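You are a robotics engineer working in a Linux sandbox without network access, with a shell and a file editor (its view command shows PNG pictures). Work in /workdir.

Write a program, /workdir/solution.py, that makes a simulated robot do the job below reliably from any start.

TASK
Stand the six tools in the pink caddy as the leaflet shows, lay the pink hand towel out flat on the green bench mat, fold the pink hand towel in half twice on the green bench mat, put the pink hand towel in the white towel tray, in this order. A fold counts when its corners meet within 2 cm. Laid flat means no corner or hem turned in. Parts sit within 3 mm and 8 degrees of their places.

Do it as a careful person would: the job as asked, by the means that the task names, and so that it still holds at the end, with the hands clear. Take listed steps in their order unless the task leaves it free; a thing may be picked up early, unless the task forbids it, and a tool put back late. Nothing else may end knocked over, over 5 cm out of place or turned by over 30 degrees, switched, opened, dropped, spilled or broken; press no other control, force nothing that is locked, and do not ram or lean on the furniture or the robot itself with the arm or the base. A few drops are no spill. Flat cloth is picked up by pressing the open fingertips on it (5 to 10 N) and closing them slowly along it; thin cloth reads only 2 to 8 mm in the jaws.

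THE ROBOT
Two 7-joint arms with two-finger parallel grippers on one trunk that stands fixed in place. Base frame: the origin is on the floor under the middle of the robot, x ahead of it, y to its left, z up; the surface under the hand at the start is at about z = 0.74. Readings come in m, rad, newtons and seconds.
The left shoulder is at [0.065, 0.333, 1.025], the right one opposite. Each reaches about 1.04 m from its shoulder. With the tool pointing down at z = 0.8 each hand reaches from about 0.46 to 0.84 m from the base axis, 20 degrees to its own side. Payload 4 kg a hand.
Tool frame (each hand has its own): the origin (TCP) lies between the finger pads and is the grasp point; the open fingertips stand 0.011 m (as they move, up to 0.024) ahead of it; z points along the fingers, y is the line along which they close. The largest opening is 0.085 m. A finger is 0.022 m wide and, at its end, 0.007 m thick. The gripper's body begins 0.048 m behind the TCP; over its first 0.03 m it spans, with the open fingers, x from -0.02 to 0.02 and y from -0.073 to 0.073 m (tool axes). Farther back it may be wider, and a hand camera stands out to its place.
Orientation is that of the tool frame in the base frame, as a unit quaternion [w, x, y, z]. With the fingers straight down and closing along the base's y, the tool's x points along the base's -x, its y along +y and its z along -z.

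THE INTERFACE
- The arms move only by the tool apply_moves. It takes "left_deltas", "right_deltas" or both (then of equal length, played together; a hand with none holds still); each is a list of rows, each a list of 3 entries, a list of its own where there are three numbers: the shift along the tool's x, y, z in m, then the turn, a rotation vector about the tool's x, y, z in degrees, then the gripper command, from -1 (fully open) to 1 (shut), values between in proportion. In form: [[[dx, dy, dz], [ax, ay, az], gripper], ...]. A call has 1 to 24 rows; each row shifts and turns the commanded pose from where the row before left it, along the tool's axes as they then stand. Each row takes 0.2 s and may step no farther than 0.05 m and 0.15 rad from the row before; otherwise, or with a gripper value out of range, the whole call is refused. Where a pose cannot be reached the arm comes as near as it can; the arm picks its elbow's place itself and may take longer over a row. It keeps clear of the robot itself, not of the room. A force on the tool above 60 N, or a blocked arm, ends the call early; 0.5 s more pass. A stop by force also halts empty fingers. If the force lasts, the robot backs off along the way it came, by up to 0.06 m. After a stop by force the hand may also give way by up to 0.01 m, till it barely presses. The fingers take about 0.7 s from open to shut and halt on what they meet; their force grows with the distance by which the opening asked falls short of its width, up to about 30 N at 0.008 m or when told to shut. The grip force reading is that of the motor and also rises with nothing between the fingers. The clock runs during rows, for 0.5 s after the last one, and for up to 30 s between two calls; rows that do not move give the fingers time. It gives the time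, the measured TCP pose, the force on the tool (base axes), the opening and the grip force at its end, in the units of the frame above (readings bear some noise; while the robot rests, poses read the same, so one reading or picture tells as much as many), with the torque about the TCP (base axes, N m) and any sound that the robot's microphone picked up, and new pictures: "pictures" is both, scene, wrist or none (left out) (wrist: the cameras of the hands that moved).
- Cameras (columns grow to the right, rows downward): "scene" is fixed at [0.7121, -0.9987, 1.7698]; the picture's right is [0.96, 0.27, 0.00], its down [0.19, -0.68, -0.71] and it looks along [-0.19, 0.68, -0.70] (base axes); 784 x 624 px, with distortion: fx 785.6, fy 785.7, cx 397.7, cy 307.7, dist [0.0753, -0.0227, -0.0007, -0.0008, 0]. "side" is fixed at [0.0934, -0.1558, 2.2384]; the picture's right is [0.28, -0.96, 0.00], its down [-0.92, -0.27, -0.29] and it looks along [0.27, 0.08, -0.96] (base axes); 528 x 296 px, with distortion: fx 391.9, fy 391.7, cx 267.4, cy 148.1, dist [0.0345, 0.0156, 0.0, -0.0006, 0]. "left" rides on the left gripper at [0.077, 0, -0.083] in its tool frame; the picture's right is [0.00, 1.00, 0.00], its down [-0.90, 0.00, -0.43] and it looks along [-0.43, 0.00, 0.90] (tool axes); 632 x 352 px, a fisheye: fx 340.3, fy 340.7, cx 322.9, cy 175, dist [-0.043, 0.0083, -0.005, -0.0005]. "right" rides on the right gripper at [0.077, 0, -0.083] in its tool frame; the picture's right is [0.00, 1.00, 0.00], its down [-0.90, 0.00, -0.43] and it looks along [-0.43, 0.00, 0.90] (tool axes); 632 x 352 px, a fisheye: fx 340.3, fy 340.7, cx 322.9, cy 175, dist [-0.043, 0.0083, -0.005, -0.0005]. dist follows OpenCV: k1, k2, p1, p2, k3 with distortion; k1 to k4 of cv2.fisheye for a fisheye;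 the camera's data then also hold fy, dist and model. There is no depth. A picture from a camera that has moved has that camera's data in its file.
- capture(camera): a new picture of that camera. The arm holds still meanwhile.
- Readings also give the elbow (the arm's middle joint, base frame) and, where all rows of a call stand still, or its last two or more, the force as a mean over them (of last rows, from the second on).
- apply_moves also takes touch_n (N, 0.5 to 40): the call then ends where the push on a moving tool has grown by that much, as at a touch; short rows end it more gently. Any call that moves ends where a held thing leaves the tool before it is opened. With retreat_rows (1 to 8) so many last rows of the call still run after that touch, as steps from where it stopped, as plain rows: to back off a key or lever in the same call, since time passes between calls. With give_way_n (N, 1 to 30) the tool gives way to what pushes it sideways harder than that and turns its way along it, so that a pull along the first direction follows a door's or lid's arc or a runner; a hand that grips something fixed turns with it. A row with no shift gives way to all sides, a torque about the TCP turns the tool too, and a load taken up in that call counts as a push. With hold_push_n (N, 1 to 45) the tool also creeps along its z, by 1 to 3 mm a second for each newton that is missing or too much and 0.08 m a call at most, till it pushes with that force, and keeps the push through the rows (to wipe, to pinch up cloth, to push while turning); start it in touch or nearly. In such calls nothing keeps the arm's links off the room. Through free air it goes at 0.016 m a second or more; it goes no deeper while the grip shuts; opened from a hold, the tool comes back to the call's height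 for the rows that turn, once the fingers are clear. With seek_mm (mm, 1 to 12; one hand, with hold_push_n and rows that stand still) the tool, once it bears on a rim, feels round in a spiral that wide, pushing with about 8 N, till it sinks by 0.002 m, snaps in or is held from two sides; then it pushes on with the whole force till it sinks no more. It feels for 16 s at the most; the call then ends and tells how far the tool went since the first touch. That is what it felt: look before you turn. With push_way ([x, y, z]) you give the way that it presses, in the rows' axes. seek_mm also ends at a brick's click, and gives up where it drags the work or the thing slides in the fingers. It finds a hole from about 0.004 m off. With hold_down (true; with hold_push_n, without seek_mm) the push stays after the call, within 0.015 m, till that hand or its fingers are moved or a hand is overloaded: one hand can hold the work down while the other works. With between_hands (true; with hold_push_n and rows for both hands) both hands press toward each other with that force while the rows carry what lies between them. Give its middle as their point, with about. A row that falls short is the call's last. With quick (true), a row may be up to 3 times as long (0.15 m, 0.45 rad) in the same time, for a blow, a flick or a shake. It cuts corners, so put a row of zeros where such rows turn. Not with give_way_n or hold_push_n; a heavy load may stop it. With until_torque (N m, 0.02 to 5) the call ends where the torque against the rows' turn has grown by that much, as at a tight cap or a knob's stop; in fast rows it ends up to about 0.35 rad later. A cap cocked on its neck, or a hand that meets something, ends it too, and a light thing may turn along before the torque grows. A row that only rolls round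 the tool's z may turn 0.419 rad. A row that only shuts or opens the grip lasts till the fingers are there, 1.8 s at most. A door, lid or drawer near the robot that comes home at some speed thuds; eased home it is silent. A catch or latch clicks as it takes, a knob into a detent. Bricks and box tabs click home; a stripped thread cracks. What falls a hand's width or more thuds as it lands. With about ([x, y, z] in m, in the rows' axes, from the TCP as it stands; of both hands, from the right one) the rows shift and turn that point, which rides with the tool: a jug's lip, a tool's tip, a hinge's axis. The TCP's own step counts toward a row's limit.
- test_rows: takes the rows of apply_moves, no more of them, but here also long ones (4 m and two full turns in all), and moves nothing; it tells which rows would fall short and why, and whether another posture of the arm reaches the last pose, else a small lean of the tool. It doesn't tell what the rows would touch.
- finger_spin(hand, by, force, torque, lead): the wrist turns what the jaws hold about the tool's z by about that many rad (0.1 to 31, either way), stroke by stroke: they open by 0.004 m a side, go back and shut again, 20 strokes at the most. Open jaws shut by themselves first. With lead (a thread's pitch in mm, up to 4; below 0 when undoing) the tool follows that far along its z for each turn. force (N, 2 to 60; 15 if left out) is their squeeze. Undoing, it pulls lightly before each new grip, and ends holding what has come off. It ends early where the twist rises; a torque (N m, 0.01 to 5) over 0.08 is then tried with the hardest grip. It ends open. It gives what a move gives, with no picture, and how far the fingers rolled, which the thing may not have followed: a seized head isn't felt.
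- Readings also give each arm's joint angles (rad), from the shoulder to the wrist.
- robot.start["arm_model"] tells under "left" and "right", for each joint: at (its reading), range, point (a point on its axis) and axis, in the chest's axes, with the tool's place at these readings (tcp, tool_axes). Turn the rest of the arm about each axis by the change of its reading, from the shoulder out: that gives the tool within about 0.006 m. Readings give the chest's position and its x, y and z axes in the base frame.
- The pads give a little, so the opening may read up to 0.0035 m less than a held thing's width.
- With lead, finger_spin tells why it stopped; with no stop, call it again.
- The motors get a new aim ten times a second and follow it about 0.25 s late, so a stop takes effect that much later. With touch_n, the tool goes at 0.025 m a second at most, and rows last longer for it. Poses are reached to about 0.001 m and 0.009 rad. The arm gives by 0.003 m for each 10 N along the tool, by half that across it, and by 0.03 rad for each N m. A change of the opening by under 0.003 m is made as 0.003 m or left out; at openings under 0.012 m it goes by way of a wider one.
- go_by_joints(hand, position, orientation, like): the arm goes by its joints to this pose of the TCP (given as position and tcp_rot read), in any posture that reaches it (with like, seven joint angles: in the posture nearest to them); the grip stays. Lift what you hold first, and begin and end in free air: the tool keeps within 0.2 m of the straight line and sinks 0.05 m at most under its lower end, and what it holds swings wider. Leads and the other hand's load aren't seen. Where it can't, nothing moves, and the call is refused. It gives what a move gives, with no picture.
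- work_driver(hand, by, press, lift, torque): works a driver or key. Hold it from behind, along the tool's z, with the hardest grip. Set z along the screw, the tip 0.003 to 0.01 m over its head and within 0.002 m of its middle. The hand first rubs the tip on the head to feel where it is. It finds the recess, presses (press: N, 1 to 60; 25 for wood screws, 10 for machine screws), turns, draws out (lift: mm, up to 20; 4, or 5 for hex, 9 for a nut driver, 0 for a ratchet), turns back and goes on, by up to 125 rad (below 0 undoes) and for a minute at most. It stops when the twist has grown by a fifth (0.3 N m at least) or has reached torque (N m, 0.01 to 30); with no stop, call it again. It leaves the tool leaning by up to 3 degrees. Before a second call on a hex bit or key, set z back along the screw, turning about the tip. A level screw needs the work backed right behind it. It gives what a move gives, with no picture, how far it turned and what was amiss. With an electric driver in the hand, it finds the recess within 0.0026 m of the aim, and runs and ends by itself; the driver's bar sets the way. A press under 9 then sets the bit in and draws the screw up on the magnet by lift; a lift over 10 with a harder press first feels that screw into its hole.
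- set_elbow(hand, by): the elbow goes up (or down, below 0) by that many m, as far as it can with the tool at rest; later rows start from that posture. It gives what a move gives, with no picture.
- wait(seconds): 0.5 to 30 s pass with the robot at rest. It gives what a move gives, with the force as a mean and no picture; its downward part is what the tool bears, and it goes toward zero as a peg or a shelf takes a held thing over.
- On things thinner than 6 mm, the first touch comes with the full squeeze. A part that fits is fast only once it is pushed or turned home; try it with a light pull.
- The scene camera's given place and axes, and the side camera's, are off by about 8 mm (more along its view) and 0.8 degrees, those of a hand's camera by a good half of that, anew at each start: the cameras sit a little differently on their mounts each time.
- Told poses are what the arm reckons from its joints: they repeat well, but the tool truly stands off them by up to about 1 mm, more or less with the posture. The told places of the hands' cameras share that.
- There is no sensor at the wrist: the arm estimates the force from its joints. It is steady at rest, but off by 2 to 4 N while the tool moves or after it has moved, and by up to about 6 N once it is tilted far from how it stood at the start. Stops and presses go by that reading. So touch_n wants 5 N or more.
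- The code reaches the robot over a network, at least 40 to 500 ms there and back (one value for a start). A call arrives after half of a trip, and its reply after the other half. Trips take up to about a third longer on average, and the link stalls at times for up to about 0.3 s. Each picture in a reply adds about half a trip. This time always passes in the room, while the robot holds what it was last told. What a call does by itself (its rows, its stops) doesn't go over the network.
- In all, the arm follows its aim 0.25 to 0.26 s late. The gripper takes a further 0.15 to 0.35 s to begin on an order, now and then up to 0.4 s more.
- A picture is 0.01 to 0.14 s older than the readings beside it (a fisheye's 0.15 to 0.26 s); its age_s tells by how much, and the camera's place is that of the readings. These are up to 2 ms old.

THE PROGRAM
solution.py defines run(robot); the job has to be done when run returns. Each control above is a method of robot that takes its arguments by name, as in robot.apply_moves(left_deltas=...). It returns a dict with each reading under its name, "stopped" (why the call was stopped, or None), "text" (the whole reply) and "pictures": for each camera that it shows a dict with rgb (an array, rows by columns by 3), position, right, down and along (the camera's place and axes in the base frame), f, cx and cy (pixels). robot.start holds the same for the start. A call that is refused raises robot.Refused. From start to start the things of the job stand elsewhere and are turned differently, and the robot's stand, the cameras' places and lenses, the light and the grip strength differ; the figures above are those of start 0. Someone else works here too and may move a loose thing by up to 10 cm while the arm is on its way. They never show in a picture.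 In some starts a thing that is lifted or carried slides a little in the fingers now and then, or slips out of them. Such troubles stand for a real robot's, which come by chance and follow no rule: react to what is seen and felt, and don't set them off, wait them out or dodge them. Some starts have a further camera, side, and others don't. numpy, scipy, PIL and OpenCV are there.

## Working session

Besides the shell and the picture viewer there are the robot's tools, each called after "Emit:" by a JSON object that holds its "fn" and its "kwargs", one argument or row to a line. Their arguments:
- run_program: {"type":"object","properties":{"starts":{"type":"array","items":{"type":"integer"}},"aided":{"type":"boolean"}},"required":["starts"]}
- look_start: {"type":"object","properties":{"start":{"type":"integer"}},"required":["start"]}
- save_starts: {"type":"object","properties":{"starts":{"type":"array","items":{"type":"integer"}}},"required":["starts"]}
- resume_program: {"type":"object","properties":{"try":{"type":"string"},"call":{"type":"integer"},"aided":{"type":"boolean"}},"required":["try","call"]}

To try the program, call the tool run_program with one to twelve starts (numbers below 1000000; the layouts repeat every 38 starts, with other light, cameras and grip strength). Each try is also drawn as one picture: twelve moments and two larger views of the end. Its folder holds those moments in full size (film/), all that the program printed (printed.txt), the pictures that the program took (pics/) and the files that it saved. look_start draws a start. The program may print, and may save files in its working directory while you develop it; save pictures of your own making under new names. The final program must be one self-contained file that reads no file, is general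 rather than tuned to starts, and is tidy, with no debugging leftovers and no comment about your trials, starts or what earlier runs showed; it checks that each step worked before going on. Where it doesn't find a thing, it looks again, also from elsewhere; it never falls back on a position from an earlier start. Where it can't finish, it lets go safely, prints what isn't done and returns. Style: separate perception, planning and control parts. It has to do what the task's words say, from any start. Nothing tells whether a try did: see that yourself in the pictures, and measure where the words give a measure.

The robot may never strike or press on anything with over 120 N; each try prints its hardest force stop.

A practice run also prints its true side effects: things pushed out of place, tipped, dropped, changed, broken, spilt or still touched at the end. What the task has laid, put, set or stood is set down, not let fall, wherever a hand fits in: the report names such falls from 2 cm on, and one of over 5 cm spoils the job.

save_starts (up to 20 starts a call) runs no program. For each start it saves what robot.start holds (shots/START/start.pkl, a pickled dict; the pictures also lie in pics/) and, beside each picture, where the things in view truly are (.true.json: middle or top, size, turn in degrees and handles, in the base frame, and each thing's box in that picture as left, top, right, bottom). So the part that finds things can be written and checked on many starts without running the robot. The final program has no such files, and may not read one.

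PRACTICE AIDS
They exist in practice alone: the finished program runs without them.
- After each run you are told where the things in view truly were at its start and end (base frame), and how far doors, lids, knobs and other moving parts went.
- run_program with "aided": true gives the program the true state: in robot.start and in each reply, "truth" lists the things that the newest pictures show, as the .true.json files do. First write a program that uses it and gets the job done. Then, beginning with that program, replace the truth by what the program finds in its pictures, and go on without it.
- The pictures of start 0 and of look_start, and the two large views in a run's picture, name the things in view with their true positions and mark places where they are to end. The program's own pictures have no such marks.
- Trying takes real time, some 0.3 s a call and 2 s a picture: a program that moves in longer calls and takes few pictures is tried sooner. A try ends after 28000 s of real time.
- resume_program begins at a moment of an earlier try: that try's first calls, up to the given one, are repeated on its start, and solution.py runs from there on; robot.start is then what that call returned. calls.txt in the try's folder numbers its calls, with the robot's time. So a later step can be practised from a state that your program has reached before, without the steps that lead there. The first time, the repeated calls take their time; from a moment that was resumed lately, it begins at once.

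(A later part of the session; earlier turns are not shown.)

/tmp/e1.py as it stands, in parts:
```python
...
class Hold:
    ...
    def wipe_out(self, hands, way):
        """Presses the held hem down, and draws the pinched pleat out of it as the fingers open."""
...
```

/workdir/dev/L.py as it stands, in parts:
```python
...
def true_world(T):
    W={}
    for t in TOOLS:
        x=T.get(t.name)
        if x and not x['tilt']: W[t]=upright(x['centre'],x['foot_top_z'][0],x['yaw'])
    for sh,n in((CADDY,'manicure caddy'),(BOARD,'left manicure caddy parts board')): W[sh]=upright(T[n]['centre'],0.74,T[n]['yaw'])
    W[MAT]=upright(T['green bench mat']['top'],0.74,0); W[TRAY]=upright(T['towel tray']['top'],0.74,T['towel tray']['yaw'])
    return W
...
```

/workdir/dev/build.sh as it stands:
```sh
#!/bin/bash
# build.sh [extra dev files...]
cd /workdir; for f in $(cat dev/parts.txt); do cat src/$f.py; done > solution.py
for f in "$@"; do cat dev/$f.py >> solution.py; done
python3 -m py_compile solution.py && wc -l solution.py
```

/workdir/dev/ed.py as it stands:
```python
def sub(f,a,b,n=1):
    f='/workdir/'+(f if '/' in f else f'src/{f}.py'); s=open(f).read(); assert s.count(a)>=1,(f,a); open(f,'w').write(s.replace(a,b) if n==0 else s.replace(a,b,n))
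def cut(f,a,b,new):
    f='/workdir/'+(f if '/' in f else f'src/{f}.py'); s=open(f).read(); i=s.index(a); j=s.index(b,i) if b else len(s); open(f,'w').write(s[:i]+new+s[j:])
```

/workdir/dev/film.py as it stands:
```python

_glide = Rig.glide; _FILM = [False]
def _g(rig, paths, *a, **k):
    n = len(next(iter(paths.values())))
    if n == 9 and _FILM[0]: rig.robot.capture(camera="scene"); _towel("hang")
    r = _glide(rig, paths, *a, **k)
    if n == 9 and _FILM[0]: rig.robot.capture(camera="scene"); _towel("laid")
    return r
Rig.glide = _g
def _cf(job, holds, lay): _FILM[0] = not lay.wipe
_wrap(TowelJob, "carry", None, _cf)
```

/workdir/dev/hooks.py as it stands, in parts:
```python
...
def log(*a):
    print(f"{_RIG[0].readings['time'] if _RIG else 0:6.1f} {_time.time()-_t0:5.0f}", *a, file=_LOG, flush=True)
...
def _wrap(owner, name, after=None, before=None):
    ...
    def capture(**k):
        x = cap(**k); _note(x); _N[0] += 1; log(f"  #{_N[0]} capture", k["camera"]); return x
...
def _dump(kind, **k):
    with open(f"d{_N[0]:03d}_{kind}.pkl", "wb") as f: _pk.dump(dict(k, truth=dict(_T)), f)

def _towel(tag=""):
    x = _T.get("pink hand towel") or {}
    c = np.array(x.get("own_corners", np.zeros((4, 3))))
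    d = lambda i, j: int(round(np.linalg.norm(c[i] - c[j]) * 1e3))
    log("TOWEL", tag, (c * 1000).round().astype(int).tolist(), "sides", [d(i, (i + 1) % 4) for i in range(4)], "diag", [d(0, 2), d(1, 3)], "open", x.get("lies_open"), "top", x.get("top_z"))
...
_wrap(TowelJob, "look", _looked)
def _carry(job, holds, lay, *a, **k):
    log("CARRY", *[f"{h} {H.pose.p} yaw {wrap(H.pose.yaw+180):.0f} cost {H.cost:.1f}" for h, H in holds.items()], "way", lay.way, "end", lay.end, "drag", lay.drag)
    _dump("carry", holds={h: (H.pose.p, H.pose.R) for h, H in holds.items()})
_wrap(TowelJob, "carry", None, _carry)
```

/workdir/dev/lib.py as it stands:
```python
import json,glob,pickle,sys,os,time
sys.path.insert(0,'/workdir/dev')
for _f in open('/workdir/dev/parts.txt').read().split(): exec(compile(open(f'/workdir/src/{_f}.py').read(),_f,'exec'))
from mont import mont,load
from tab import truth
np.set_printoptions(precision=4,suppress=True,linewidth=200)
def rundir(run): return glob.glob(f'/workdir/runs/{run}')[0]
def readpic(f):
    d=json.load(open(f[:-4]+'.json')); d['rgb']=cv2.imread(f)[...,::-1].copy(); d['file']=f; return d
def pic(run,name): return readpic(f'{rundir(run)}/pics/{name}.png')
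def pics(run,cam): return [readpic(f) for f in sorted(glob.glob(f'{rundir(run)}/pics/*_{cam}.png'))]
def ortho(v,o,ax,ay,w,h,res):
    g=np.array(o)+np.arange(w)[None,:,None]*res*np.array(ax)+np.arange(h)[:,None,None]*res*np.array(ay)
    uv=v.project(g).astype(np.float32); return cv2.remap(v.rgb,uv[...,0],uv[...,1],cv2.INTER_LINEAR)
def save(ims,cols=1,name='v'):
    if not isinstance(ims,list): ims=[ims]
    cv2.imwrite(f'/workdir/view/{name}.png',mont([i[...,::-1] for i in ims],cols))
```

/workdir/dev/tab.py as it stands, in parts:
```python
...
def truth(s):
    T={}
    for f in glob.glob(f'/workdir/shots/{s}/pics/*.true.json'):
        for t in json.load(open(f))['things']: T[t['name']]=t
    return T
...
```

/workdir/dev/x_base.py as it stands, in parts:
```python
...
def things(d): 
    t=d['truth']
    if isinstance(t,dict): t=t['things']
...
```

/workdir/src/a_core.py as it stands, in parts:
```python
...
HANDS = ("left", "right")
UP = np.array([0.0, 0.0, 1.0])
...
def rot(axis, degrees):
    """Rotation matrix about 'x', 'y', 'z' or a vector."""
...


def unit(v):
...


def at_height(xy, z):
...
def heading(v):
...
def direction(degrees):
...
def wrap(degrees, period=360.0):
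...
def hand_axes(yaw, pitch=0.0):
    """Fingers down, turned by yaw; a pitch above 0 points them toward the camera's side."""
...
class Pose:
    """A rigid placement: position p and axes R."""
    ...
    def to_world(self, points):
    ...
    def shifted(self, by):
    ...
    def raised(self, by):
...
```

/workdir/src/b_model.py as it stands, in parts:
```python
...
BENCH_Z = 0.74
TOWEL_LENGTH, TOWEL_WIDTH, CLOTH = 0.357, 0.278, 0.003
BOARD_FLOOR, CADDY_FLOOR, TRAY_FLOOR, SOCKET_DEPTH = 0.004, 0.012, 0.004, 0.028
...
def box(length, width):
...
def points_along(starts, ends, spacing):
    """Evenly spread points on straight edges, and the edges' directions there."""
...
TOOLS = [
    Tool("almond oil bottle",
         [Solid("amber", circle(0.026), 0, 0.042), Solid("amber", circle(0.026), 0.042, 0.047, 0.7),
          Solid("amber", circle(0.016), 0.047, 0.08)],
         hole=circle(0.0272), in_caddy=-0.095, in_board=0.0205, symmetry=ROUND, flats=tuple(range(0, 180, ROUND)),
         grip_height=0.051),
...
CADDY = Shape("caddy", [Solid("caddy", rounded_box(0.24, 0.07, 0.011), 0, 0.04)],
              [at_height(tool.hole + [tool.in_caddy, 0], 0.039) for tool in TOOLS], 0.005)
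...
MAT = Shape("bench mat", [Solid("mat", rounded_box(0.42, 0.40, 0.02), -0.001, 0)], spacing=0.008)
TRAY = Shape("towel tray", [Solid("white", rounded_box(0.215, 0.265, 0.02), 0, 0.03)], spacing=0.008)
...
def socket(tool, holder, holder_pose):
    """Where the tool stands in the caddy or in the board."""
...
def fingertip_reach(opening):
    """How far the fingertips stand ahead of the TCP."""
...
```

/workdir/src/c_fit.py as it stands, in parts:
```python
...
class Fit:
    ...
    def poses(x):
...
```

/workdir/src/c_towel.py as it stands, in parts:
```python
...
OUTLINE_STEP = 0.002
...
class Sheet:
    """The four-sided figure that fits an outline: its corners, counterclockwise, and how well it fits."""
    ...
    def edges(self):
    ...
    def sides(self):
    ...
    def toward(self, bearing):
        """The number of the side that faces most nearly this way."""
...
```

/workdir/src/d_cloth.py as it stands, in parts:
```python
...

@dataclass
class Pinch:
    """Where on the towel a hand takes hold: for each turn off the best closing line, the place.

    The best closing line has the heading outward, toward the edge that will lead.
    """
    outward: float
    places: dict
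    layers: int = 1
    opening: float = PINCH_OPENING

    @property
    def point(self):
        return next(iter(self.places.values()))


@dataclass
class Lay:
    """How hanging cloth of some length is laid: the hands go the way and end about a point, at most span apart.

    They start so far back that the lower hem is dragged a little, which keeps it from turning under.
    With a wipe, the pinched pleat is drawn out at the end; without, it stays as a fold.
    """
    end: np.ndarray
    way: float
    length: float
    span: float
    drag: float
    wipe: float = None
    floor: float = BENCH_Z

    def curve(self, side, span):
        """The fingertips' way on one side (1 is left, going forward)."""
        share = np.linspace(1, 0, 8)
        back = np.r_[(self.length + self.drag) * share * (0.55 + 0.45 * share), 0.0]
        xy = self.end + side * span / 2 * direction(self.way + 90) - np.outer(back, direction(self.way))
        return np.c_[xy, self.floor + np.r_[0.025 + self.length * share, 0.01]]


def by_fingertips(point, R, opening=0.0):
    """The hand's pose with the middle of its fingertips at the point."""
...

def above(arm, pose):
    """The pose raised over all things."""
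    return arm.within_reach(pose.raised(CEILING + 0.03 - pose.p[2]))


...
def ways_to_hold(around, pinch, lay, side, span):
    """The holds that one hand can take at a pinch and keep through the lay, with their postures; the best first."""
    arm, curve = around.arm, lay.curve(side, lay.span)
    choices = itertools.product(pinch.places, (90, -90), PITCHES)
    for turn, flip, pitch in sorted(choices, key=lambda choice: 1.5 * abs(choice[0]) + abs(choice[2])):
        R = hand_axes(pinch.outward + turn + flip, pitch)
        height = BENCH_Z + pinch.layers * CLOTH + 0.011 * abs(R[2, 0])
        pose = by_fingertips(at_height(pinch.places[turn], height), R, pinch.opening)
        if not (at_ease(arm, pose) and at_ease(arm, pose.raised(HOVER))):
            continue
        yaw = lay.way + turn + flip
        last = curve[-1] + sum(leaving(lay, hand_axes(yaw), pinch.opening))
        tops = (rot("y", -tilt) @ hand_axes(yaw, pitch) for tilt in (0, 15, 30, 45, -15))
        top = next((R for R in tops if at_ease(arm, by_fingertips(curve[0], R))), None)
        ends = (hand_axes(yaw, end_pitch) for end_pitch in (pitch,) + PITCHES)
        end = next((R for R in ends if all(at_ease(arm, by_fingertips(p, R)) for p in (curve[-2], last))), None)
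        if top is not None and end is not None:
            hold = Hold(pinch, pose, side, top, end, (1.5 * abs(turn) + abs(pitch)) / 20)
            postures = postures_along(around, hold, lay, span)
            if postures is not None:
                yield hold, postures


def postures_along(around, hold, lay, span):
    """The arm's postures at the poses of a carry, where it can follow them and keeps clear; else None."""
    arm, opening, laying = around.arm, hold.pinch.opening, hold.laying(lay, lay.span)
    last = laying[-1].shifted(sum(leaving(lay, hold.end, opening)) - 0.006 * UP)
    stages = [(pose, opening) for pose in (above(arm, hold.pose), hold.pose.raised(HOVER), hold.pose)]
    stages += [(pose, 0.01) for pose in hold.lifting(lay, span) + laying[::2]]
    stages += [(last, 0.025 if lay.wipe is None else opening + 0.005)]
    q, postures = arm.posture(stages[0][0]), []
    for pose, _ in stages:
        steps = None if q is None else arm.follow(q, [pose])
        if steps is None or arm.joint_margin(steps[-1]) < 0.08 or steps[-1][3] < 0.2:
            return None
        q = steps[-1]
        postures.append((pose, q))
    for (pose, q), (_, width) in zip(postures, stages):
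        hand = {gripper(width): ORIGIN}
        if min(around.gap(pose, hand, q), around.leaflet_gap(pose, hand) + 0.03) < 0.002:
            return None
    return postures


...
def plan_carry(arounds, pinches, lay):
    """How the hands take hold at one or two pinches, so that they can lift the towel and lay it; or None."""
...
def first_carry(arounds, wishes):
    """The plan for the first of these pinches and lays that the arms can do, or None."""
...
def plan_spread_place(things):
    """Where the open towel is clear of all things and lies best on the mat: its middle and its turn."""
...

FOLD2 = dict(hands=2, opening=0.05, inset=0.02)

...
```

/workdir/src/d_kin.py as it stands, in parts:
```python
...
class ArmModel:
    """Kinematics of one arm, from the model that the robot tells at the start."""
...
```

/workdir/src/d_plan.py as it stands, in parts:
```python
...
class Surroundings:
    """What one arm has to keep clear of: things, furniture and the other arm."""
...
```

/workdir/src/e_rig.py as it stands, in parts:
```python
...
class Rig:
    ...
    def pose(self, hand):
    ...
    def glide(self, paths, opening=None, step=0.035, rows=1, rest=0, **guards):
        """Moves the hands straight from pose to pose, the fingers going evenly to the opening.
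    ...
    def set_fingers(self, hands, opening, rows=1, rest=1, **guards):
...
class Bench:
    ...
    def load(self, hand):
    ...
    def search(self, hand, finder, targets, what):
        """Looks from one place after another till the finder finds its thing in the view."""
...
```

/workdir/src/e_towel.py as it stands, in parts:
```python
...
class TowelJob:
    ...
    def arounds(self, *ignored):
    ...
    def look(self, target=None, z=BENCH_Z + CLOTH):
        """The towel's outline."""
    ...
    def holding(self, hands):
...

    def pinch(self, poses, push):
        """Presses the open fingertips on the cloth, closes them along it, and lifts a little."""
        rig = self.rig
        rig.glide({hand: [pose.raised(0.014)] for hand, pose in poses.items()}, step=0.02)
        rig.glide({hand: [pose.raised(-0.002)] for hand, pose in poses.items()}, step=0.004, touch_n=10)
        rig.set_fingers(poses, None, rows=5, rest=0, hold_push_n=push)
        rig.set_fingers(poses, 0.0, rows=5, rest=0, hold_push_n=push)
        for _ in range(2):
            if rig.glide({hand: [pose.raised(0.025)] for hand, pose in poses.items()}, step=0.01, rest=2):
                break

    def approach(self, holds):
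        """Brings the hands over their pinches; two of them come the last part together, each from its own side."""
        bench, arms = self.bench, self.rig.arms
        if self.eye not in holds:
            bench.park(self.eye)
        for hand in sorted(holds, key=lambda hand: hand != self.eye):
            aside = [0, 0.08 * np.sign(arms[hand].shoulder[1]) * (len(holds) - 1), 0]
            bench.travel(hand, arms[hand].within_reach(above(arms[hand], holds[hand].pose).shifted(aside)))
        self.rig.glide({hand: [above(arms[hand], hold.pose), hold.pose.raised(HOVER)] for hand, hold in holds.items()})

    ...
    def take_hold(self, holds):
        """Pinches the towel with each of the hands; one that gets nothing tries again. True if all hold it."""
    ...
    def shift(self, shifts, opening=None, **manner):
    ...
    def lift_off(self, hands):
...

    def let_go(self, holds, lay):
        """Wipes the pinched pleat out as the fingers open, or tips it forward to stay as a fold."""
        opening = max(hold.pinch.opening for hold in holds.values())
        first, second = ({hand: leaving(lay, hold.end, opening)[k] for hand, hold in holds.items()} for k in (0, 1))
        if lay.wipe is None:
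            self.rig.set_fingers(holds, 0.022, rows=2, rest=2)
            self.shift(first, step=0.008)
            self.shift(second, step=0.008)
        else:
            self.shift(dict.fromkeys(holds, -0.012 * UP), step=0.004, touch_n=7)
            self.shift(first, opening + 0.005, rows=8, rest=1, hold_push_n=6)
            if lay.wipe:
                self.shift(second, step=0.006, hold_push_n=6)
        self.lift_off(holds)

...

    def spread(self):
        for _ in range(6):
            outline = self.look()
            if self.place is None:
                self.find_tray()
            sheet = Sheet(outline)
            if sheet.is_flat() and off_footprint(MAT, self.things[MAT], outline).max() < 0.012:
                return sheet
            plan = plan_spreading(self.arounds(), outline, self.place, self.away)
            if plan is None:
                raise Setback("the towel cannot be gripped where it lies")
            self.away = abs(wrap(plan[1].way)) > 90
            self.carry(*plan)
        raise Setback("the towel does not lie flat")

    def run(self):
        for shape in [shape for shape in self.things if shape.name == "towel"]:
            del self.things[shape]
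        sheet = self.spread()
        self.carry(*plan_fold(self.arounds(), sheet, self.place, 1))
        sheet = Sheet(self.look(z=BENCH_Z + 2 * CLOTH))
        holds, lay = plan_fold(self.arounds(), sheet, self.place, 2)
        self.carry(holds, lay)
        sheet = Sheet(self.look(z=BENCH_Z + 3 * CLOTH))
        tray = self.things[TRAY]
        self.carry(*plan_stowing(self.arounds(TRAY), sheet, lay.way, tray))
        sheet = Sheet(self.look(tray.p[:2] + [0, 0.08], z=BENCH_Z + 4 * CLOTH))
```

View /workdir/view/v.png

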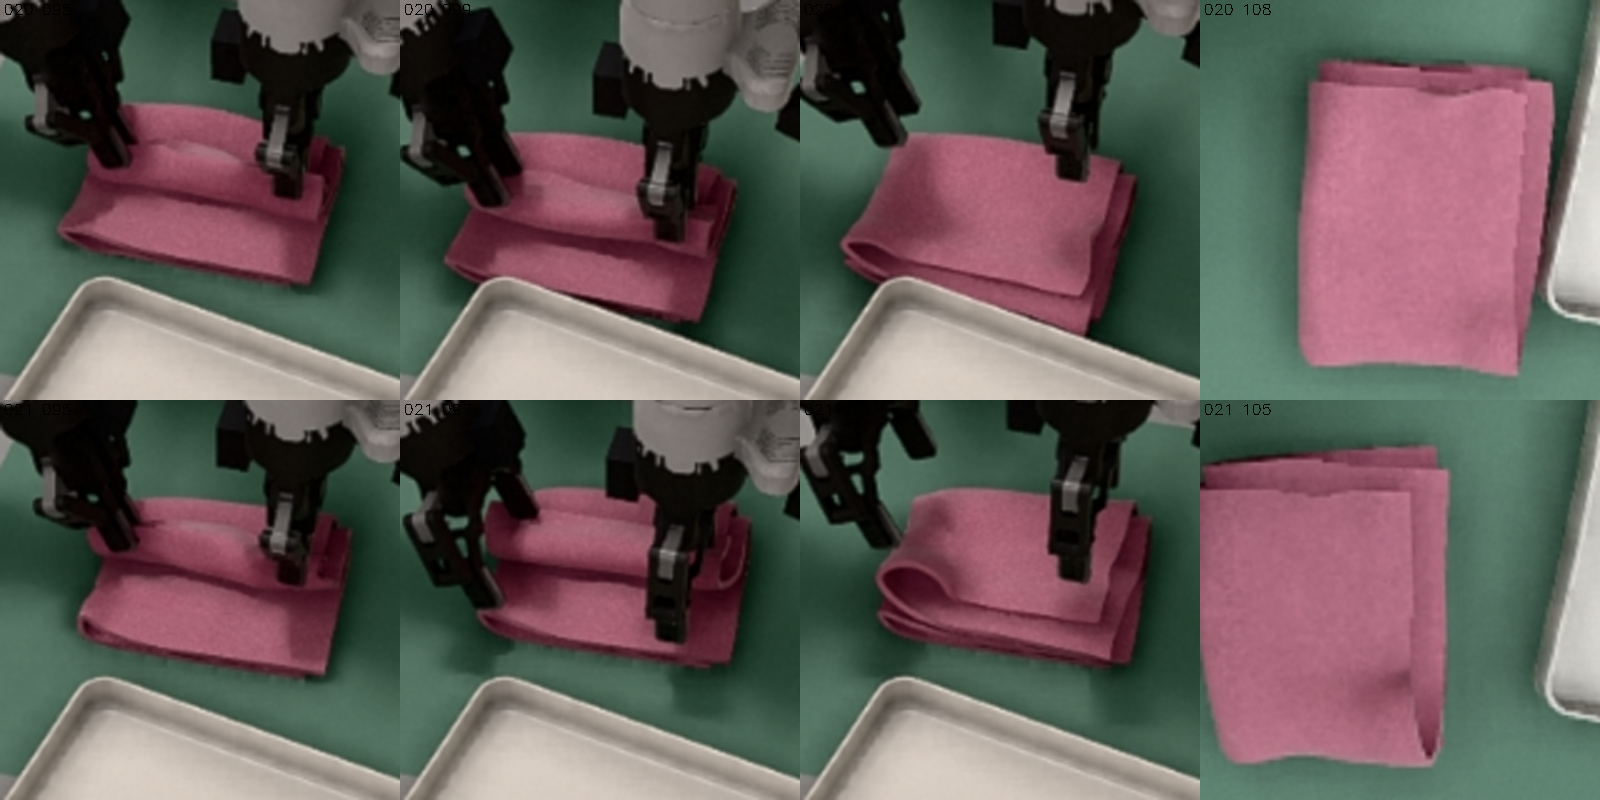

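```bash
cd /workdir && cp -r src src_bak_014 && python3 - <<'E'
exec(open('dev/ed.py').read())
cut('d_cloth','@dataclass\nclass Lay:','def above(','''@dataclass
class Lay:
    """How hanging cloth of some length is laid: the hands go the way and end about a point, at most span apart.

    They start so far back that the lower hem is dragged a little, which keeps it from turning under.
    At the end the pinched pleat is drawn out, and the cloth is wiped ahead.
    """
    end: np.ndarray
    way: float
    length: float
    span: float
    drag: float
    wipe: float
    floor: float = BENCH_Z
    layers: int = 1

    def curve(self, side, span):
        """The fingertips' way on one side (1 is left, going forward)."""
        share = np.linspace(1, 0, 8)
        back = np.r_[(self.length + self.drag) * share * (0.55 + 0.45 * share), 0.0]
        xy = self.end + side * span / 2 * direction(self.way + 90) - np.outer(back, direction(self.way))
        return np.c_[xy, self.floor + np.r_[0.025 + self.length * share, 0.006 + self.layers * CLOTH]]

    def lifting(self, pose, top):
        halfway = pose.toward(top, 0.5)
        return [pose.raised(0.05), halfway.raised(min(0.05, 0.5 * (top.p[2] - pose.p[2]))), top]

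    def leaving(self, R, opening):
        """How a hand with these axes lets go: its two shifts, and the opening."""
        ahead = at_height(direction(self.way), 0.0)
        return opening / 2 * R[:, 1] * np.sign(R[:, 1] @ ahead), self.wipe * ahead, opening + 0.005


@dataclass
class Turnover:
    """How an edge is laid on the opposite one: on each side the fingertips go in an arc from a start to an end.

    There they open a little and brush the pinched hem forward, so that it falls open.
    """
    starts: dict
    ends: dict
    way: float
    height: float
    brush: float

    @property
    def span(self):
        return np.linalg.norm(self.starts[1] - self.starts[-1])

    def curve(self, side, span):
        start, end = self.starts[side], self.ends[side]
        angle = np.radians(np.linspace(20, 180, 9))
        height = np.linspace(0.01, self.height, 9) + 0.375 * np.linalg.norm(end - start) * np.sin(angle)
        return np.c_[start + np.outer((1 - np.cos(angle)) / 2, end - start), BENCH_Z + height]

    def lifting(self, pose, top):
        return [top]

    def leaving(self, R, opening):
        ahead = at_height(direction(self.way), 0.0)
        return self.brush * ahead, 0.015 * (ahead + UP), 0.025


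def by_fingertips(point, R, opening=0.0):
    """The hand's pose with the middle of its fingertips at the point."""
    return Pose(point - R[:, 2] * fingertip_reach(opening), R)


@dataclass
class Hold:
    """One hand's part in a carry: its pinch and pose there, its side, and its axes at the top and end of the lay."""
    pinch: Pinch
    pose: Pose
    side: int
    top: np.ndarray
    end: np.ndarray
    cost: float

    def lifting(self, lay, span):
        return lay.lifting(self.pose, self.laying(lay, span)[0])

    def laying(self, lay, span):
        points = lay.curve(self.side, span)
        shares = np.clip(np.linspace(0, 1.2, len(points)), 0, 1)
        return [by_fingertips(point, Pose(point, self.top).toward(Pose(point, self.end), share).R)
                for point, share in zip(points, shares)]


''')
sub('d_cloth','sum(leaving(lay, hand_axes(yaw), pinch.opening))','sum(lay.leaving(hand_axes(yaw), pinch.opening)[:2])')
sub('d_cloth','''    last = laying[-1].shifted(sum(leaving(lay, hold.end, opening)) - 0.006 * UP)
''','''    *shifts, last_opening = lay.leaving(hold.end, opening)
''')
sub('d_cloth','''    stages += [(last, 0.025 if lay.wipe is None else opening + 0.005)]''','''    stages += [(laying[-1].shifted(sum(shifts) - 0.006 * UP), last_opening)]''')
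cut('d_cloth','FOLD2 = dict',None,'''FOLD = {1: dict(opening=0.05, hem=0.033, side=0.016, short=0.03, height=0.022, brush=0.035, shift=0.01),
        2: dict(opening=0.05, hem=0.04, side=0.024, short=0.038, height=0.038, brush=0.04, shift=0.0)}


def plan_fold(arounds, sheet, way, layers, sideways=0.0):
    """The carry that turns the edge at the back over on the one that faces the way, or None."""
    F = FOLD[layers]
    k = sheet.toward(way)
    right_front, left_front, left_back, right_back = np.roll(sheet.corners, -k, axis=0)
    ahead, left = unit(right_front + left_front - left_back - right_back), unit(left_back - right_back)
    starts = {1: left_back - F["side"] * left + F["hem"] * ahead, -1: right_back + F["side"] * left + F["hem"] * ahead}
    middle = (left_front + right_front) / 2 - (F["hem"] + F["opening"] / 2 + F["short"]) * ahead
    across = unit(left_front - right_front)
    ends = {side: middle + (side * np.linalg.norm(starts[1] - starts[-1]) / 2 + sideways * F["shift"]) * across for side in starts}
    pinches = [Pinch(heading(ahead), {0: start}, layers, F["opening"]) for start in starts.values()]
    return plan_carry(arounds, pinches, Turnover(starts, ends, heading(ahead), F["height"], F["brush"]))


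def half_of(sheet, way):
    """The sheet as it will lie when folded this way."""
    corners = np.roll(sheet.corners, -sheet.toward(way), axis=0)
    corners[2:] = (corners[2:] + corners[1::-1]) / 2
    corners = at_height(corners - 0.02 * direction(way), 0.0)
    return Sheet(points_along(corners, np.roll(corners, -1, axis=0), OUTLINE_STEP)[0][:, :2])


def plan_folding(arounds, sheet):
    """The carry of the first fold and the way of the second, such that the arms can do both; or None."""
    k = int((sheet.sides[:2] + sheet.sides[2:]).argmax())
    along = wrap(heading(sheet.edges[k] - sheet.edges[k + 2]), 180)
    for first, second in itertools.product((along + 180, along), (along - 90, along + 90)):
        plan = plan_fold(arounds, sheet, first, 1, math.sin(math.radians(second - first)))
        if plan and plan_fold(arounds, half_of(sheet, first), second, 2):
            return plan, second
    return None


STOW = dict(opening=0.07, inset=0.055, wipe=0.0, drag=0.07, aside=0.0)


def plan_stowing(arounds, sheet, hem_heading, open_heading, tray):
    """Taken near its loose hems, the folded towel is drawn into the middle of the tray."""
    k = sheet.toward(hem_heading)
    outward, depth = heading(sheet.edges[k]) - 90, sheet.sides[[k - 1, (k + 1) % 4]].mean()
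    aside = STOW["aside"] * np.sign(direction(open_heading) @ direction(outward + 90))
    point = sheet.corners[k] + sheet.edges[k] / 2 - STOW["inset"] * direction(outward) + aside * direction(outward + 90)
    pinch, length = Pinch(outward, {0: point}, 4, STOW["opening"]), depth - STOW["inset"] - STOW["opening"] / 2

    def wishes():
        for flip in (0, 180):
            way = outward + wrap(tray.yaw - outward, 180) + flip
            end = tray.p[:2] + (length - depth / 2) * direction(way) + aside * direction(way + 90)
            yield [pinch], Lay(end, way, length + 0.01, 0.0, STOW["drag"], STOW["wipe"], BENCH_Z + TRAY_FLOOR, 4)

    return first_carry(arounds, wishes())
''')
cut('e_towel','    def pinch(self','    def approach(','''    def pinch(self, poses, push):
        """Presses the open fingertips on the cloth and closes them along it."""
        rig = self.rig
        rig.glide({hand: [pose.raised(0.014)] for hand, pose in poses.items()}, step=0.02)
        rig.glide({hand: [pose.raised(-0.002)] for hand, pose in poses.items()}, step=0.004, touch_n=10)
        rig.set_fingers(poses, None, rows=5, rest=0, hold_push_n=push)
        rig.set_fingers(poses, 0.0, rows=5, rest=0, hold_push_n=push)
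        for _ in range(2):
            if self.shift(dict.fromkeys(poses, 0.008 * UP), step=0.004, rest=2):
                break

''')
cut('e_towel','    def let_go(','    def spread(','''    def wipe_out(self, holds, lay):
        """Sets the pinched pleat down and wipes it out as the fingers open."""
        moves = {hand: lay.leaving(hold.end, hold.pinch.opening) for hand, hold in holds.items()}
        opening = max(move[2] for move in moves.values())
        self.shift(dict.fromkeys(holds, -0.012 * UP), step=0.004, touch_n=7)
        self.shift({hand: move[0] for hand, move in moves.items()}, opening, rows=8, rest=1, hold_push_n=6)
        if lay.wipe:
            self.shift({hand: move[1] for hand, move in moves.items()}, step=0.006, hold_push_n=6)
        self.lift_off(holds)

    def carry(self, holds, lay):
        """Pinches the towel, lifts it till it hangs free, draws it taut and lays it. True if it stayed in hand."""
        rig = self.rig
        if not self.take_hold(holds):
            return False
        points = [hold.pose.to_world(UP * fingertip_reach(0.0)) for hold in holds.values()]
        span = min(np.linalg.norm(points[0] - points[-1]), lay.span)
        rig.glide({hand: hold.lifting(lay, span) for hand, hold in holds.items()}, step=0.025, rest=1)
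        if lay.span > span + 0.002 and len(self.holding(holds)) == 2:
            if rig.glide({hand: hold.laying(lay, lay.span)[:1] for hand, hold in holds.items()}, step=0.004, touch_n=5):
                span = lay.span
            else:
                tips = [rig.pose(hand).to_world(UP * fingertip_reach(0.0)) for hand in HANDS]
                span = np.linalg.norm(tips[0] - tips[1]) - 0.006
        rig.glide({hand: hold.laying(lay, span) for hand, hold in holds.items()}, step=0.025)
        kept = len(self.holding(holds)) == len(holds)
        self.wipe_out(holds, lay)
        return kept

    def turn_over(self, holds, lay):
        """Pinches an edge, carries it over and brushes its hem open."""
        rig = self.rig
        if not self.take_hold(holds):
            return False
        rig.glide({hand: hold.laying(lay, lay.span) for hand, hold in holds.items()}, step=0.018)
        *shifts, opening = lay.leaving(None, None)
        rig.set_fingers(holds, opening, rows=2, rest=2)
        for by in shifts:
            self.shift(dict.fromkeys(holds, by), step=0.008)
        self.lift_off(holds)
        return True

''')
cut('e_towel','        self.carry(*plan_fold(self.arounds(), sheet, self.place, 1))',None,'''        (holds, first), second = plan_folding(self.arounds(), sheet)
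        self.turn_over(holds, first)
        sheet = Sheet(self.look(z=BENCH_Z + 2 * CLOTH))
        self.turn_over(*plan_fold(self.arounds(), sheet, second, 2))
        sheet = Sheet(self.look(z=BENCH_Z + 3 * CLOTH))
        tray = self.things[TRAY]
        self.carry(*plan_stowing(self.arounds(TRAY), sheet, second, first.way, tray))
        sheet = Sheet(self.look(tray.p[:2] + [0, 0.08], z=BENCH_Z + 4 * CLOTH))
''')
cut('dev/hooks.py','def _carry(job',None,'''def _carry(job, holds, lay, *a, **k):
    fold = isinstance(lay, Turnover)
    log("CARRY", *[f"{h} {H.pose.p} yaw {wrap(H.pose.yaw+180):.0f} cost {H.cost:.1f}" for h, H in holds.items()], "way", lay.way, "end", (lay.ends[1] + lay.ends[-1]) / 2 if fold else lay.end, "kind", ("F" if fold else "L") + str(next(iter(holds.values())).pinch.layers))
    _dump("carry", holds={h: (H.pose.p, H.pose.R) for h, H in holds.items()})
_wrap(TowelJob, "carry", None, _carry); _wrap(TowelJob, "turn_over", None, _carry)
''')
sub('dev/film.py','''def _cf(job, holds, lay): _FILM[0] = not lay.wipe
_wrap(TowelJob, "carry", None, _cf)''','''def _cf(job, holds, lay): _FILM[0] = not getattr(lay, "wipe", 0)
_wrap(TowelJob, "carry", None, _cf); _wrap(TowelJob, "turn_over", None, _cf)''')
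sub('dev/film.py','''    if n == 9 and _FILM[0]: rig.robot.capture(camera="scene"); _towel("hang")''','''    if n == 9 and _FILM[0]: _towel("hang")''')
E
cat > dev/t12.py <<'E'
exec(open('/workdir/dev/L.py').read())
def poly(c):
    c=at_height(c,0); return points_along(c,np.roll(c,-1,0),0.002)[0][:,:2]
def desc(p): return 'NONE' if p is None else ' '.join(f"{h[0]}{wrap(H.pose.yaw+180):.0f}c{H.cost:.1f}" for h,H in p[0].items())+f" w{p[1].way:.0f}"
for s in (map(int,sys.argv[1:]) if sys.argv[1:] else range(28)):
    T=truth(s); W=true_world(T); D=load(s); A={h:ArmModel(D,h) for h in HANDS}; t0=time.time()
    for t in TOOLS: W[t]=socket(t,CADDY,W[CADDY])
    ar={h:Surroundings(A[h],W) for h in HANDS}; pl=plan_spread_place(W)
    at={h:Surroundings(A[h],{k:v for k,v in W.items() if k is not TRAY}) for h in HANDS}
    R=rot('z',pl[1])[:2,:2]; sq=Sheet(poly(pl[0]+box(.357,.278)@R.T)); out=[]
    for first in (pl[1]+180,pl[1]):
        p=plan_fold(ar,sq,first,1); o='F1 '+desc(p)
        for second in (pl[1]-90,pl[1]+90) if p else ():
            h=half_of(sq,first); p2=plan_fold(ar,h,second,2); o+=' / '+desc(p2)
            if p2: o+=' S:'+desc(plan_stowing(at,half_of(h,second),second,first,W[TRAY]))
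        out.append(o)
    print(s,W[MAT].p[:2].round(2),' | '.join(out),f"{time.time()-t0:.0f}s",flush=True)
E
cat dev/all.sh; time dev/all.sh dev/t12.py
```

```text
#!/bin/bash
cd /workdir; (timeout 570 python3 $1 $(seq 0 2 27) > /tmp/a.txt 2>&1 &  timeout 570 python3 $1 $(seq 1 2 27) > /tmp/b.txt 2>&1; wait); sort -n /tmp/a.txt /tmp/b.txt | cut -c1-${2:-260}
0 [ 0.49 -0.07] F1 r-90c0.0 l-90c0.0 w-180 / l-180c0.0 r0c0.6 w-90 S:r0c0.0 w-100 / r0c0.0 l-180c0.6 w90 S:r180c0.0 w80 | F1 l90c0.0 r90c0.0 w0 / l0c0.0 r0c1.2 w-90 S:r0c0.0 w-100 / r0c0.6 l-180c0.0 w90 S:r180c0.0 w80 5s
1 [ 0.64 -0.12] F1 NONE | F1 NONE 2s
2 [ 0.64 -0.02] F1 r-90c0.6 l-90c0.6 w180 / r-0c0.0 l-0c1.2 w-90 S:r180c0.0 w-94 / l180c1.2 r180c0.0 w90 S:r-180c0.0 w-274 | F1 l90c0.0 r90c0.0 w-0 / NONE / NONE 5s
3 [ 0.64 -0.12] F1 NONE | F1 l90c0.0 r90c0.0 w-0 / NONE / NONE 4s
4 [0.54 0.03] F1 r-90c0.0 l-90c0.0 w-180 / r-180c0.0 l0c0.6 w-90 S:r-0c0.0 w-98 / l0c0.6 r180c0.0 w90 S:r180c0.0 w82 | F1 l90c0.0 r90c0.0 w0 / NONE / NONE 6s
5 [ 0.69 -0.07] F1 NONE | F1 NONE 1s
6 [ 0.64 -0.12] F1 NONE | F1 l90c0.0 r90c0.0 w-0 / NONE / NONE 4s
7 [0.64 0.08] F1 r-90c1.2 l-90c0.0 w-180 / r-180c0.6 l0c1.2 w-90 S:r0c0.0 w-98 / r-180c1.2 l-180c0.0 w90 S:r-180c0.0 w-278 | F1 l90c0.0 r90c0.0 w0 / NONE / NONE 6s
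8 [ 0.54 -0.02] F1 r-90c0.0 l-90c0.0 w180 / r-180c0.0 l0c0.6 w-90 S:r-180c0.0 w-68 / l180c0.6 r180c0.6 w90 S:r180c0.0 w112 | F1 l90c0.0 r90c0.0 w-0 / r-180c0.0 l0c1.2 w-90 S:r-180c0.0 w-68 / NONE 6s
9 [0.64 0.08] F1 r-90c1.2 l-90c0.0 w-180 / r-180c0.6 l0c1.2 w-90 S:r0c0.0 w-91 / r-180c1.2 l-180c0.0 w90 S:r-180c0.0 w-271 | F1 l90c0.0 r90c0.0 w0 / NONE / NONE 6s
10 [ 0.54 -0.02] F1 r-90c0.0 l-90c0.0 w180 / r-180c0.0 l0c0.6 w-90 S:r-180c0.0 w-80 / l180c0.6 r180c0.6 w90 S:r180c0.0 w100 | F1 l90c0.0 r90c0.0 w-0 / r-180c0.0 l0c1.2 w-90 S:r-180c0.0 w-80 / NONE 5s
11 [ 0.59 -0.07] F1 r-93c0.0 l-93c0.6 w177 / r177c0.0 l-3c0.6 w-93 S:r-3c0.0 w-113 / l177c1.2 r177c0.0 w87 S:r177c0.0 w67 | F1 l87c0.0 r87c0.0 w-3 / NONE / NONE 5s
12 [0.54 0.18] F1 r-90c0.0 l-90c0.0 w-180 / NONE / NONE | F1 l90c0.0 r90c0.0 w0 / NONE / NONE 6s
13 [ 0.59 -0.07] F1 NONE | F1 NONE 2s
14 [ 0.54 -0.02] F1 r-90c0.0 l-90c0.0 w180 / l0c0.0 r0c1.2 w-90 S:r-180c0.0 w-78 / r0c0.0 l180c0.6 w90 S:r-180c0.0 w-258 | F1 l90c0.0 r90c0.0 w-0 / r-180c0.6 l0c1.2 w-90 S:r180c0.0 w-78 / NONE 5s
15 [ 0.69 -0.07] F1 NONE | F1 NONE 1s
16 [0.59 0.03] F1 r-90c0.0 l-90c0.0 w-180 / l0c0.0 r0c1.2 w-90 S:r-180c0.0 w-78 / r0c0.6 l180c0.0 w90 S:r-180c0.0 w-258 | F1 l90c0.0 r90c0.0 w0 / NONE / NONE 6s
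17 [ 0.64 -0.02] F1 r-90c0.6 l-90c0.6 w180 / r-0c0.0 l-0c1.2 w-90 S:r180c0.0 w-103 / l180c1.2 r180c0.0 w90 S:r-180c0.0 w-283 | F1 l90c0.0 r90c0.0 w-0 / NONE / NONE 5s
18 [ 0.64 -0.07] F1 r-87c1.2 l-87c0.6 w-177 / l-177c0.0 r3c1.2 w-87 S:r-177c0.0 w-62 / NONE | F1 l93c0.0 r93c0.0 w3 / NONE / NONE 5s
19 [ 0.59 -0.07] F1 r-90c0.0 l-90c0.0 w180 / l0c0.0 r0c1.2 w-90 S:r0c0.0 w-117 / r0c0.6 l-180c0.0 w90 S:r-180c0.0 w-297 | F1 l90c0.0 r90c0.0 w-0 / NONE / NONE 6s
20 [ 0.44 -0.12] F1 r-90c0.0 l-90c0.0 w180 / r-180c0.0 l0c0.6 w-90 S:r-180c0.0 w-62 / l0c0.6 r180c0.0 w90 S:r-180c0.0 w-242 | F1 l90c0.0 r90c0.6 w-0 / l0c0.0 r0c1.2 w-90 S:r-180c0.0 w-62 / r0c0.6 l-180c0.0 w90 S:r180c0.0 w118 4s
21 [0.59 0.03] F1 r-90c0.0 l-90c0.0 w-180 / l0c0.0 r0c1.2 w-90 S:r0c0.0 w-115 / r0c0.6 l-180c0.0 w90 S:r180c0.0 w65 | F1 l90c0.0 r90c0.0 w0 / NONE / NONE 6s
22 [ 0.64 -0.07] F1 NONE | F1 NONE 2s
23 [0.49 0.13] F1 r-90c0.0 l-90c0.0 w180 / NONE / r0c0.6 l-180c0.0 w90 S:r180c0.0 w104 | F1 l90c0.0 r90c0.0 w-0 / NONE / r-180c1.2 l-180c0.0 w90 S:r180c0.0 w104 5s
24 [ 0.54 -0.12] F1 r-90c0.0 l-90c0.0 w180 / l-180c0.0 r0c0.6 w-90 S:r-180c0.0 w-84 / r0c0.6 l-180c0.0 w90 S:r-180c0.0 w-264 | F1 l90c0.0 r90c0.0 w-0 / r-180c0.0 l0c1.2 w-90 S:r-180c0.0 w-84 / NONE 6s
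25 [ 0.54 -0.02] F1 r-90c0.0 l-90c0.0 w180 / r-180c0.0 l0c0.6 w-90 S:r0c0.0 w-112 / l180c0.6 r180c0.6 w90 S:r180c0.0 w68 | F1 l90c0.0 r90c0.0 w-0 / r-180c0.0 l0c1.2 w-90 S:r0c0.0 w-112 / NONE 5s
26 [ 0.49 -0.07] F1 r-87c0.0 l93c0.0 w-177 / l-177c0.0 r3c0.6 w-87 S:r3c0.0 w-118 / r3c0.0 l-177c0.6 w93 S:r-177c0.0 w-298 | F1 l93c0.0 r93c0.0 w3 / NONE / NONE 7s
27 [0.49 0.03] F1 r-90c0.0 l-90c0.0 w180 / r-180c0.6 l0c0.0 w-90 S:r0c0.0 w-104 / l0c0.6 r180c0.0 w90 S:r180c0.0 w76 | F1 l90c0.0 r90c0.0 w-0 / r-180c0.6 l0c1.2 w-90 S:r0c0.0 w-104 / r-180c1.2 l-180c0.0 w90 S:r-180c0.0 w-284 6s
real	1m13.242s
user	2m4.655s
sys	0m8.688s
```

```bash
cd /workdir && python3 - <<'E'
exec(open('dev/ed.py').read())
sub('d_cloth','''    There they open a little and brush the pinched hem forward, so that it falls open.
''','''    They come to the start by drawing the whole towel along. At the end they open a little and
    brush the pinched hem forward, so that it falls open.
''')
sub('d_cloth','''        height = np.linspace(0.01, self.height, 9) + 0.375 * np.linalg.norm(end - start) * np.sin(angle)''','''        height = np.linspace(0.012, self.height, 9) + 0.375 * np.linalg.norm(end - start) * np.sin(angle)''')
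sub('d_cloth','np.linspace(20, 180, 9)','np.linspace(0, 180, 9)')
cut('d_cloth','def plan_fold(','STOW = ','''def plan_fold(arounds, sheet, way, draw, layers, sideways=0.0):
    """The carry that draws the towel back and turns its rear edge over on the one that faces the way; or None."""
    F = FOLD[layers]
    right_front, left_front, left_back, right_back = np.roll(sheet.corners, -sheet.toward(way), axis=0)
    ahead, left = unit(right_front + left_front - left_back - right_back), unit(left_back - right_back)
    points = {1: left_back - F["side"] * left + F["hem"] * ahead, -1: right_back + F["side"] * left + F["hem"] * ahead}
    middle = (left_front + right_front) / 2 - (F["hem"] + F["opening"] / 2 + F["short"] + draw) * ahead
    span, across = np.linalg.norm(points[1] - points[-1]), unit(left_front - right_front)
    lay = Turnover({side: point - draw * ahead for side, point in points.items()},
                   {side: middle + (side * span / 2 + sideways * F["shift"]) * across for side in points},
                   heading(ahead), F["height"], F["brush"])
    return plan_carry(arounds, [Pinch(lay.way, {0: point}, layers, F["opening"]) for point in points.values()], lay)


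def half_of(sheet, way, draw):
    """The sheet as it will lie when drawn back and folded this way."""
    corners = np.roll(sheet.corners, -sheet.toward(way), axis=0)
    corners[2:] = (corners[2:] + corners[1::-1]) / 2
    corners = at_height(corners - (0.018 + draw) * direction(way), 0.0)
    return Sheet(points_along(corners, np.roll(corners, -1, axis=0), OUTLINE_STEP)[0][:, :2])


def plan_second_fold(arounds, sheet, way):
    return next(filter(None, (plan_fold(arounds, sheet, way, draw, 2) for draw in (0.0, 0.04, 0.08))), None)


def plan_folding(arounds, sheet):
    """The carry of the first fold and the way of the second, such that the arms can do both; or None."""
    k = int((sheet.sides[:2] + sheet.sides[2:]).argmax())
    first = wrap(heading(sheet.edges[k] - sheet.edges[k + 2]), 180)
    draws = sorted(np.arange(0, 0.16, 0.03), key=lambda draw: abs(sheet.middle[0] - draw - HANDY_CREASE))
    for draw, sideways in itertools.product(draws, (-1, 1)):
        plan, second = plan_fold(arounds, sheet, first, draw, 1, sideways), first + 90 * sideways
        if plan and plan_second_fold(arounds, half_of(sheet, first, draw), second):
            return plan, second
    return None


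HANDY_CREASE = 0.42
''')
sub('e_towel','plan_fold(self.arounds(), sheet, second, 2)','plan_second_fold(self.arounds(), sheet, second)')
cut('dev/t12.py','    for first in',None,'''    r=plan_folding(ar,sq)
    if r:
        p,second=r; dr=lambda p:float((np.mean([h.pinch.point for h in p[0].values()],0)-(p[1].starts[1]+p[1].starts[-1])/2)@direction(p[1].way))
        h=half_of(sq,p[1].way,dr(p)); p2=plan_second_fold(ar,h,second)
        out=[desc(p)+' d%.2f'%dr(p),desc(p2)+' d%.2f'%dr(p2),desc(plan_stowing(at,half_of(h,second,dr(p2)),second,p[1].way,W[TRAY]))]
    print(s,W[MAT].p[:2].round(2),' | '.join(out),f"{time.time()-t0:.0f}s",flush=True)
''')
E
time dev/all.sh dev/t12.py
```

```text
0 [ 0.49 -0.07] l90c0.0 r90c0.0 w0 d0.06 | r-180c0.0 l0c0.6 w-90 d0.00 | r-0c0.0 w-100 3s
1 [ 0.64 -0.12] l90c0.0 r90c0.0 w-0 d0.15 | l-180c0.0 r0c1.2 w-90 d0.00 | r0c0.0 w-110 3s
2 [ 0.64 -0.02] l90c0.0 r90c0.0 w-0 d0.15 | r0c0.0 l0c1.2 w-90 d0.00 | r180c0.0 w-94 3s
3 [ 0.64 -0.12] l90c0.0 r90c0.0 w-0 d0.15 | r0c0.0 l0c1.2 w-90 d0.00 | r-0c0.0 w-115 3s
4 [0.54 0.03] l90c0.0 r90c0.0 w0 d0.09 | r180c0.0 l-0c0.6 w-90 d0.00 | r0c0.0 w-98 3s
5 [ 0.69 -0.07] l90c0.0 r90c0.0 w-0 d0.15 | r0c0.0 l0c1.2 w-90 d0.00 | r-180c0.0 w-91 4s
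6 [ 0.64 -0.12] l90c0.0 r90c0.0 w-0 d0.15 | l-180c0.0 r0c1.2 w-90 d0.00 | r180c0.0 w-91 3s
7 [0.64 0.08] l90c0.0 r90c0.0 w0 d0.15 | r-180c0.6 l0c1.2 w-90 d0.00 | r-0c0.0 w-98 4s
8 [ 0.54 -0.02] l90c0.0 r90c0.0 w-0 d0.09 | r-180c0.0 l0c0.6 w-90 d0.00 | r180c0.0 w-68 3s
9 [0.64 0.08] l90c0.0 r90c0.0 w0 d0.15 | r-180c0.6 l0c1.2 w-90 d0.00 | r-0c0.0 w-91 4s
10 [ 0.54 -0.02] l90c0.0 r90c0.0 w-0 d0.09 | r-180c0.0 l0c0.6 w-90 d0.00 | r180c0.0 w-80 3s
11 [ 0.59 -0.07] l87c0.0 r87c0.0 w-3 d0.15 | r177c0.0 l-3c0.6 w-93 d0.00 | r-3c0.0 w-113 3s
12 [0.54 0.18] l90c0.0 r90c0.0 w0 d0.09 | r-180c1.2 l-180c0.0 w90 d0.00 | r-180c0.6 w-263 6s
13 [ 0.59 -0.07] l87c0.0 r87c0.0 w-3 d0.15 | r177c0.0 l-3c0.6 w-93 d0.00 | r177c0.0 w-62 3s
14 [ 0.54 -0.02] l90c0.0 r90c0.0 w-0 d0.09 | l0c0.0 r0c1.2 w-90 d0.00 | r-180c0.0 w-78 4s
15 [ 0.69 -0.07]  29s
16 [0.59 0.03] l90c0.0 r90c0.0 w0 d0.15 | l0c0.0 r0c1.2 w-90 d0.00 | r-180c0.0 w-78 3s
17 [ 0.64 -0.02] l90c0.0 r90c0.0 w-0 d0.15 | r0c0.0 l0c1.2 w-90 d0.00 | r180c0.0 w-103 3s
18 [ 0.64 -0.07] l93c0.0 r93c0.0 w3 d0.15 | l3c0.0 r3c1.2 w-87 d0.00 | r-177c0.0 w-62 3s
19 [ 0.59 -0.07] l90c0.0 r90c0.0 w-0 d0.15 | l0c0.0 r0c1.2 w-90 d0.00 | r0c0.0 w-117 3s
20 [ 0.44 -0.12] l90c0.0 r90c0.6 w-0 d0.00 | l0c0.0 r0c1.2 w-90 d0.00 | r-180c0.0 w-62 3s
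21 [0.59 0.03] l90c0.0 r90c0.0 w0 d0.15 | l0c0.0 r0c1.2 w-90 d0.00 | r0c0.0 w-115 3s
22 [ 0.64 -0.07] l87c0.0 r87c0.0 w-3 d0.15 | r-3c0.0 l-3c1.2 w-93 d0.00 | r-3c0.0 w-115 3s
23 [0.49 0.13] l90c0.0 r90c0.0 w-0 d0.06 | l-180c0.6 r0c1.2 w-90 d0.00 | r-180c0.0 w-76 4s
24 [ 0.54 -0.12] l90c0.0 r90c0.0 w-0 d0.09 | l0c0.0 r0c1.2 w-90 d0.00 | r180c0.0 w-84 3s
25 [ 0.54 -0.02] l90c0.0 r90c0.0 w-0 d0.09 | r-180c0.0 l0c0.6 w-90 d0.00 | r-0c0.0 w-112 3s
26 [ 0.49 -0.07] l93c0.0 r93c0.0 w3 d0.06 | l3c0.0 r3c1.2 w-87 d0.00 | r3c0.0 w-118 4s
27 [0.49 0.03] l90c0.0 r90c0.0 w-0 d0.06 | l0c0.0 r0c1.2 w-90 d0.00 | r0c0.0 w-104 3s
real	1m13.615s
user	1m51.237s
sys	0m8.872s
```

```bash
cd /workdir && cat > dev/var.py <<'E'

import os as _os
VAR = int(_os.getcwd().split("start")[-1].split("_")[0]) // 38
log("NOTE variant", VAR)
if VAR == 1: FOLD[1].update(height=0.028, brush=0.045); FOLD[2].update(height=0.032, opening=0.06, hem=0.045, short=0.042); STOW.update(aside=0.035)
if VAR == 2: FOLD[1].update(shift=0.015); FOLD[2].update(height=0.044, brush=0.05); STOW.update(opening=0.08, inset=0.06)
E
cat > dev/st.py <<'E'
import sys,re,glob,ast,numpy as np
V='-v' in sys.argv
def fmt(v): return '%+d,%+d'%tuple(np.round(v))
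for f in sorted(sum([glob.glob(f'/workdir/runs/{p}/log.txt') for p in sys.argv[1:]],[]),key=lambda f:int(f.split('start')[-1].split('/')[0].split('_')[0])):
    out=[]; kind=''; order=None; g=''; pend=False
    for l in open(f):
        if 'CARRY' in l:
            way=float(l.split(' way ')[1].split()[0]); kind=l.split()[-1]; out.append('|%s w%d'%(kind,round(way)))
            u=np.array([np.cos(np.radians(way)),np.sin(np.radians(way))]); M=np.array([u,[-u[1],u[0]]])
        m=re.findall(r' w=([0-9.]+)',l)
        if pend and m: out.append('g'+'/'.join('%.0f'%(float(x)*1e3) for x in m)); pend=False
        if 'hold_push' in l and m and float(m[0])<0.03: pend=True
        if 'left the' in l: out.append('SLIP')
        if 'tool passed' in l: out.append('FORCE')
        if 'SETBACK' in l: out.append('['+l.split('SETBACK')[1].strip()[:50]+']')
        if 'VERDICT' in l: out.append('<'+l.split('VERDICT')[1].strip()[:60]+'>')
        if 'TOWEL' in l:
            c=np.array(ast.literal_eval(re.search(r'\[\[.*?\]\]',l).group()),float); o=l.split(' open ')[1].split()[0]; tag=l.split('TOWEL')[1].split()[0]
            if tag=='hang':
                if kind=='F1': rear=np.argsort(c[:,:2]@u)[:2]; rear=sorted(rear,key=lambda i:-c[i,:2]@M[1]); tops=rear
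                if kind=='F2' : i=int(np.argmin([c[t,:2]@u for t in tops])); order=[3-tops[1-i],tops[1-i],tops[i],3-tops[i]]
            if tag!='look' and not V: continue
            if tag!='look': o=tag[:2]
            if kind=='F1' and tag!='hang': out.append(f"{o} L{fmt(M@(c[tops[0]]-c[3-tops[0]])[:2])} R{fmt(M@(c[tops[1]]-c[3-tops[1]])[:2])}")
            elif kind in('F2','L4') and order and not(kind=='F2' and tag=='hang'):
                h=max(np.linalg.norm(a[:2]-b[:2]) for a in c for b in c)
                out.append(f"{o} "+' '.join(fmt(M@(c[i]-c[order[0]])[:2]) for i in order[1:])+f" ={h:.0f} ^{float(l.split()[-1])*1000-740:.0f}")
            elif tag=='look': out.append(o)
    print(f.split('/')[-2][9:],' '.join(out).replace('|L1 ','|'))
E
dev/build.sh hooks skip film var
```

```text
2331 solution.py
```

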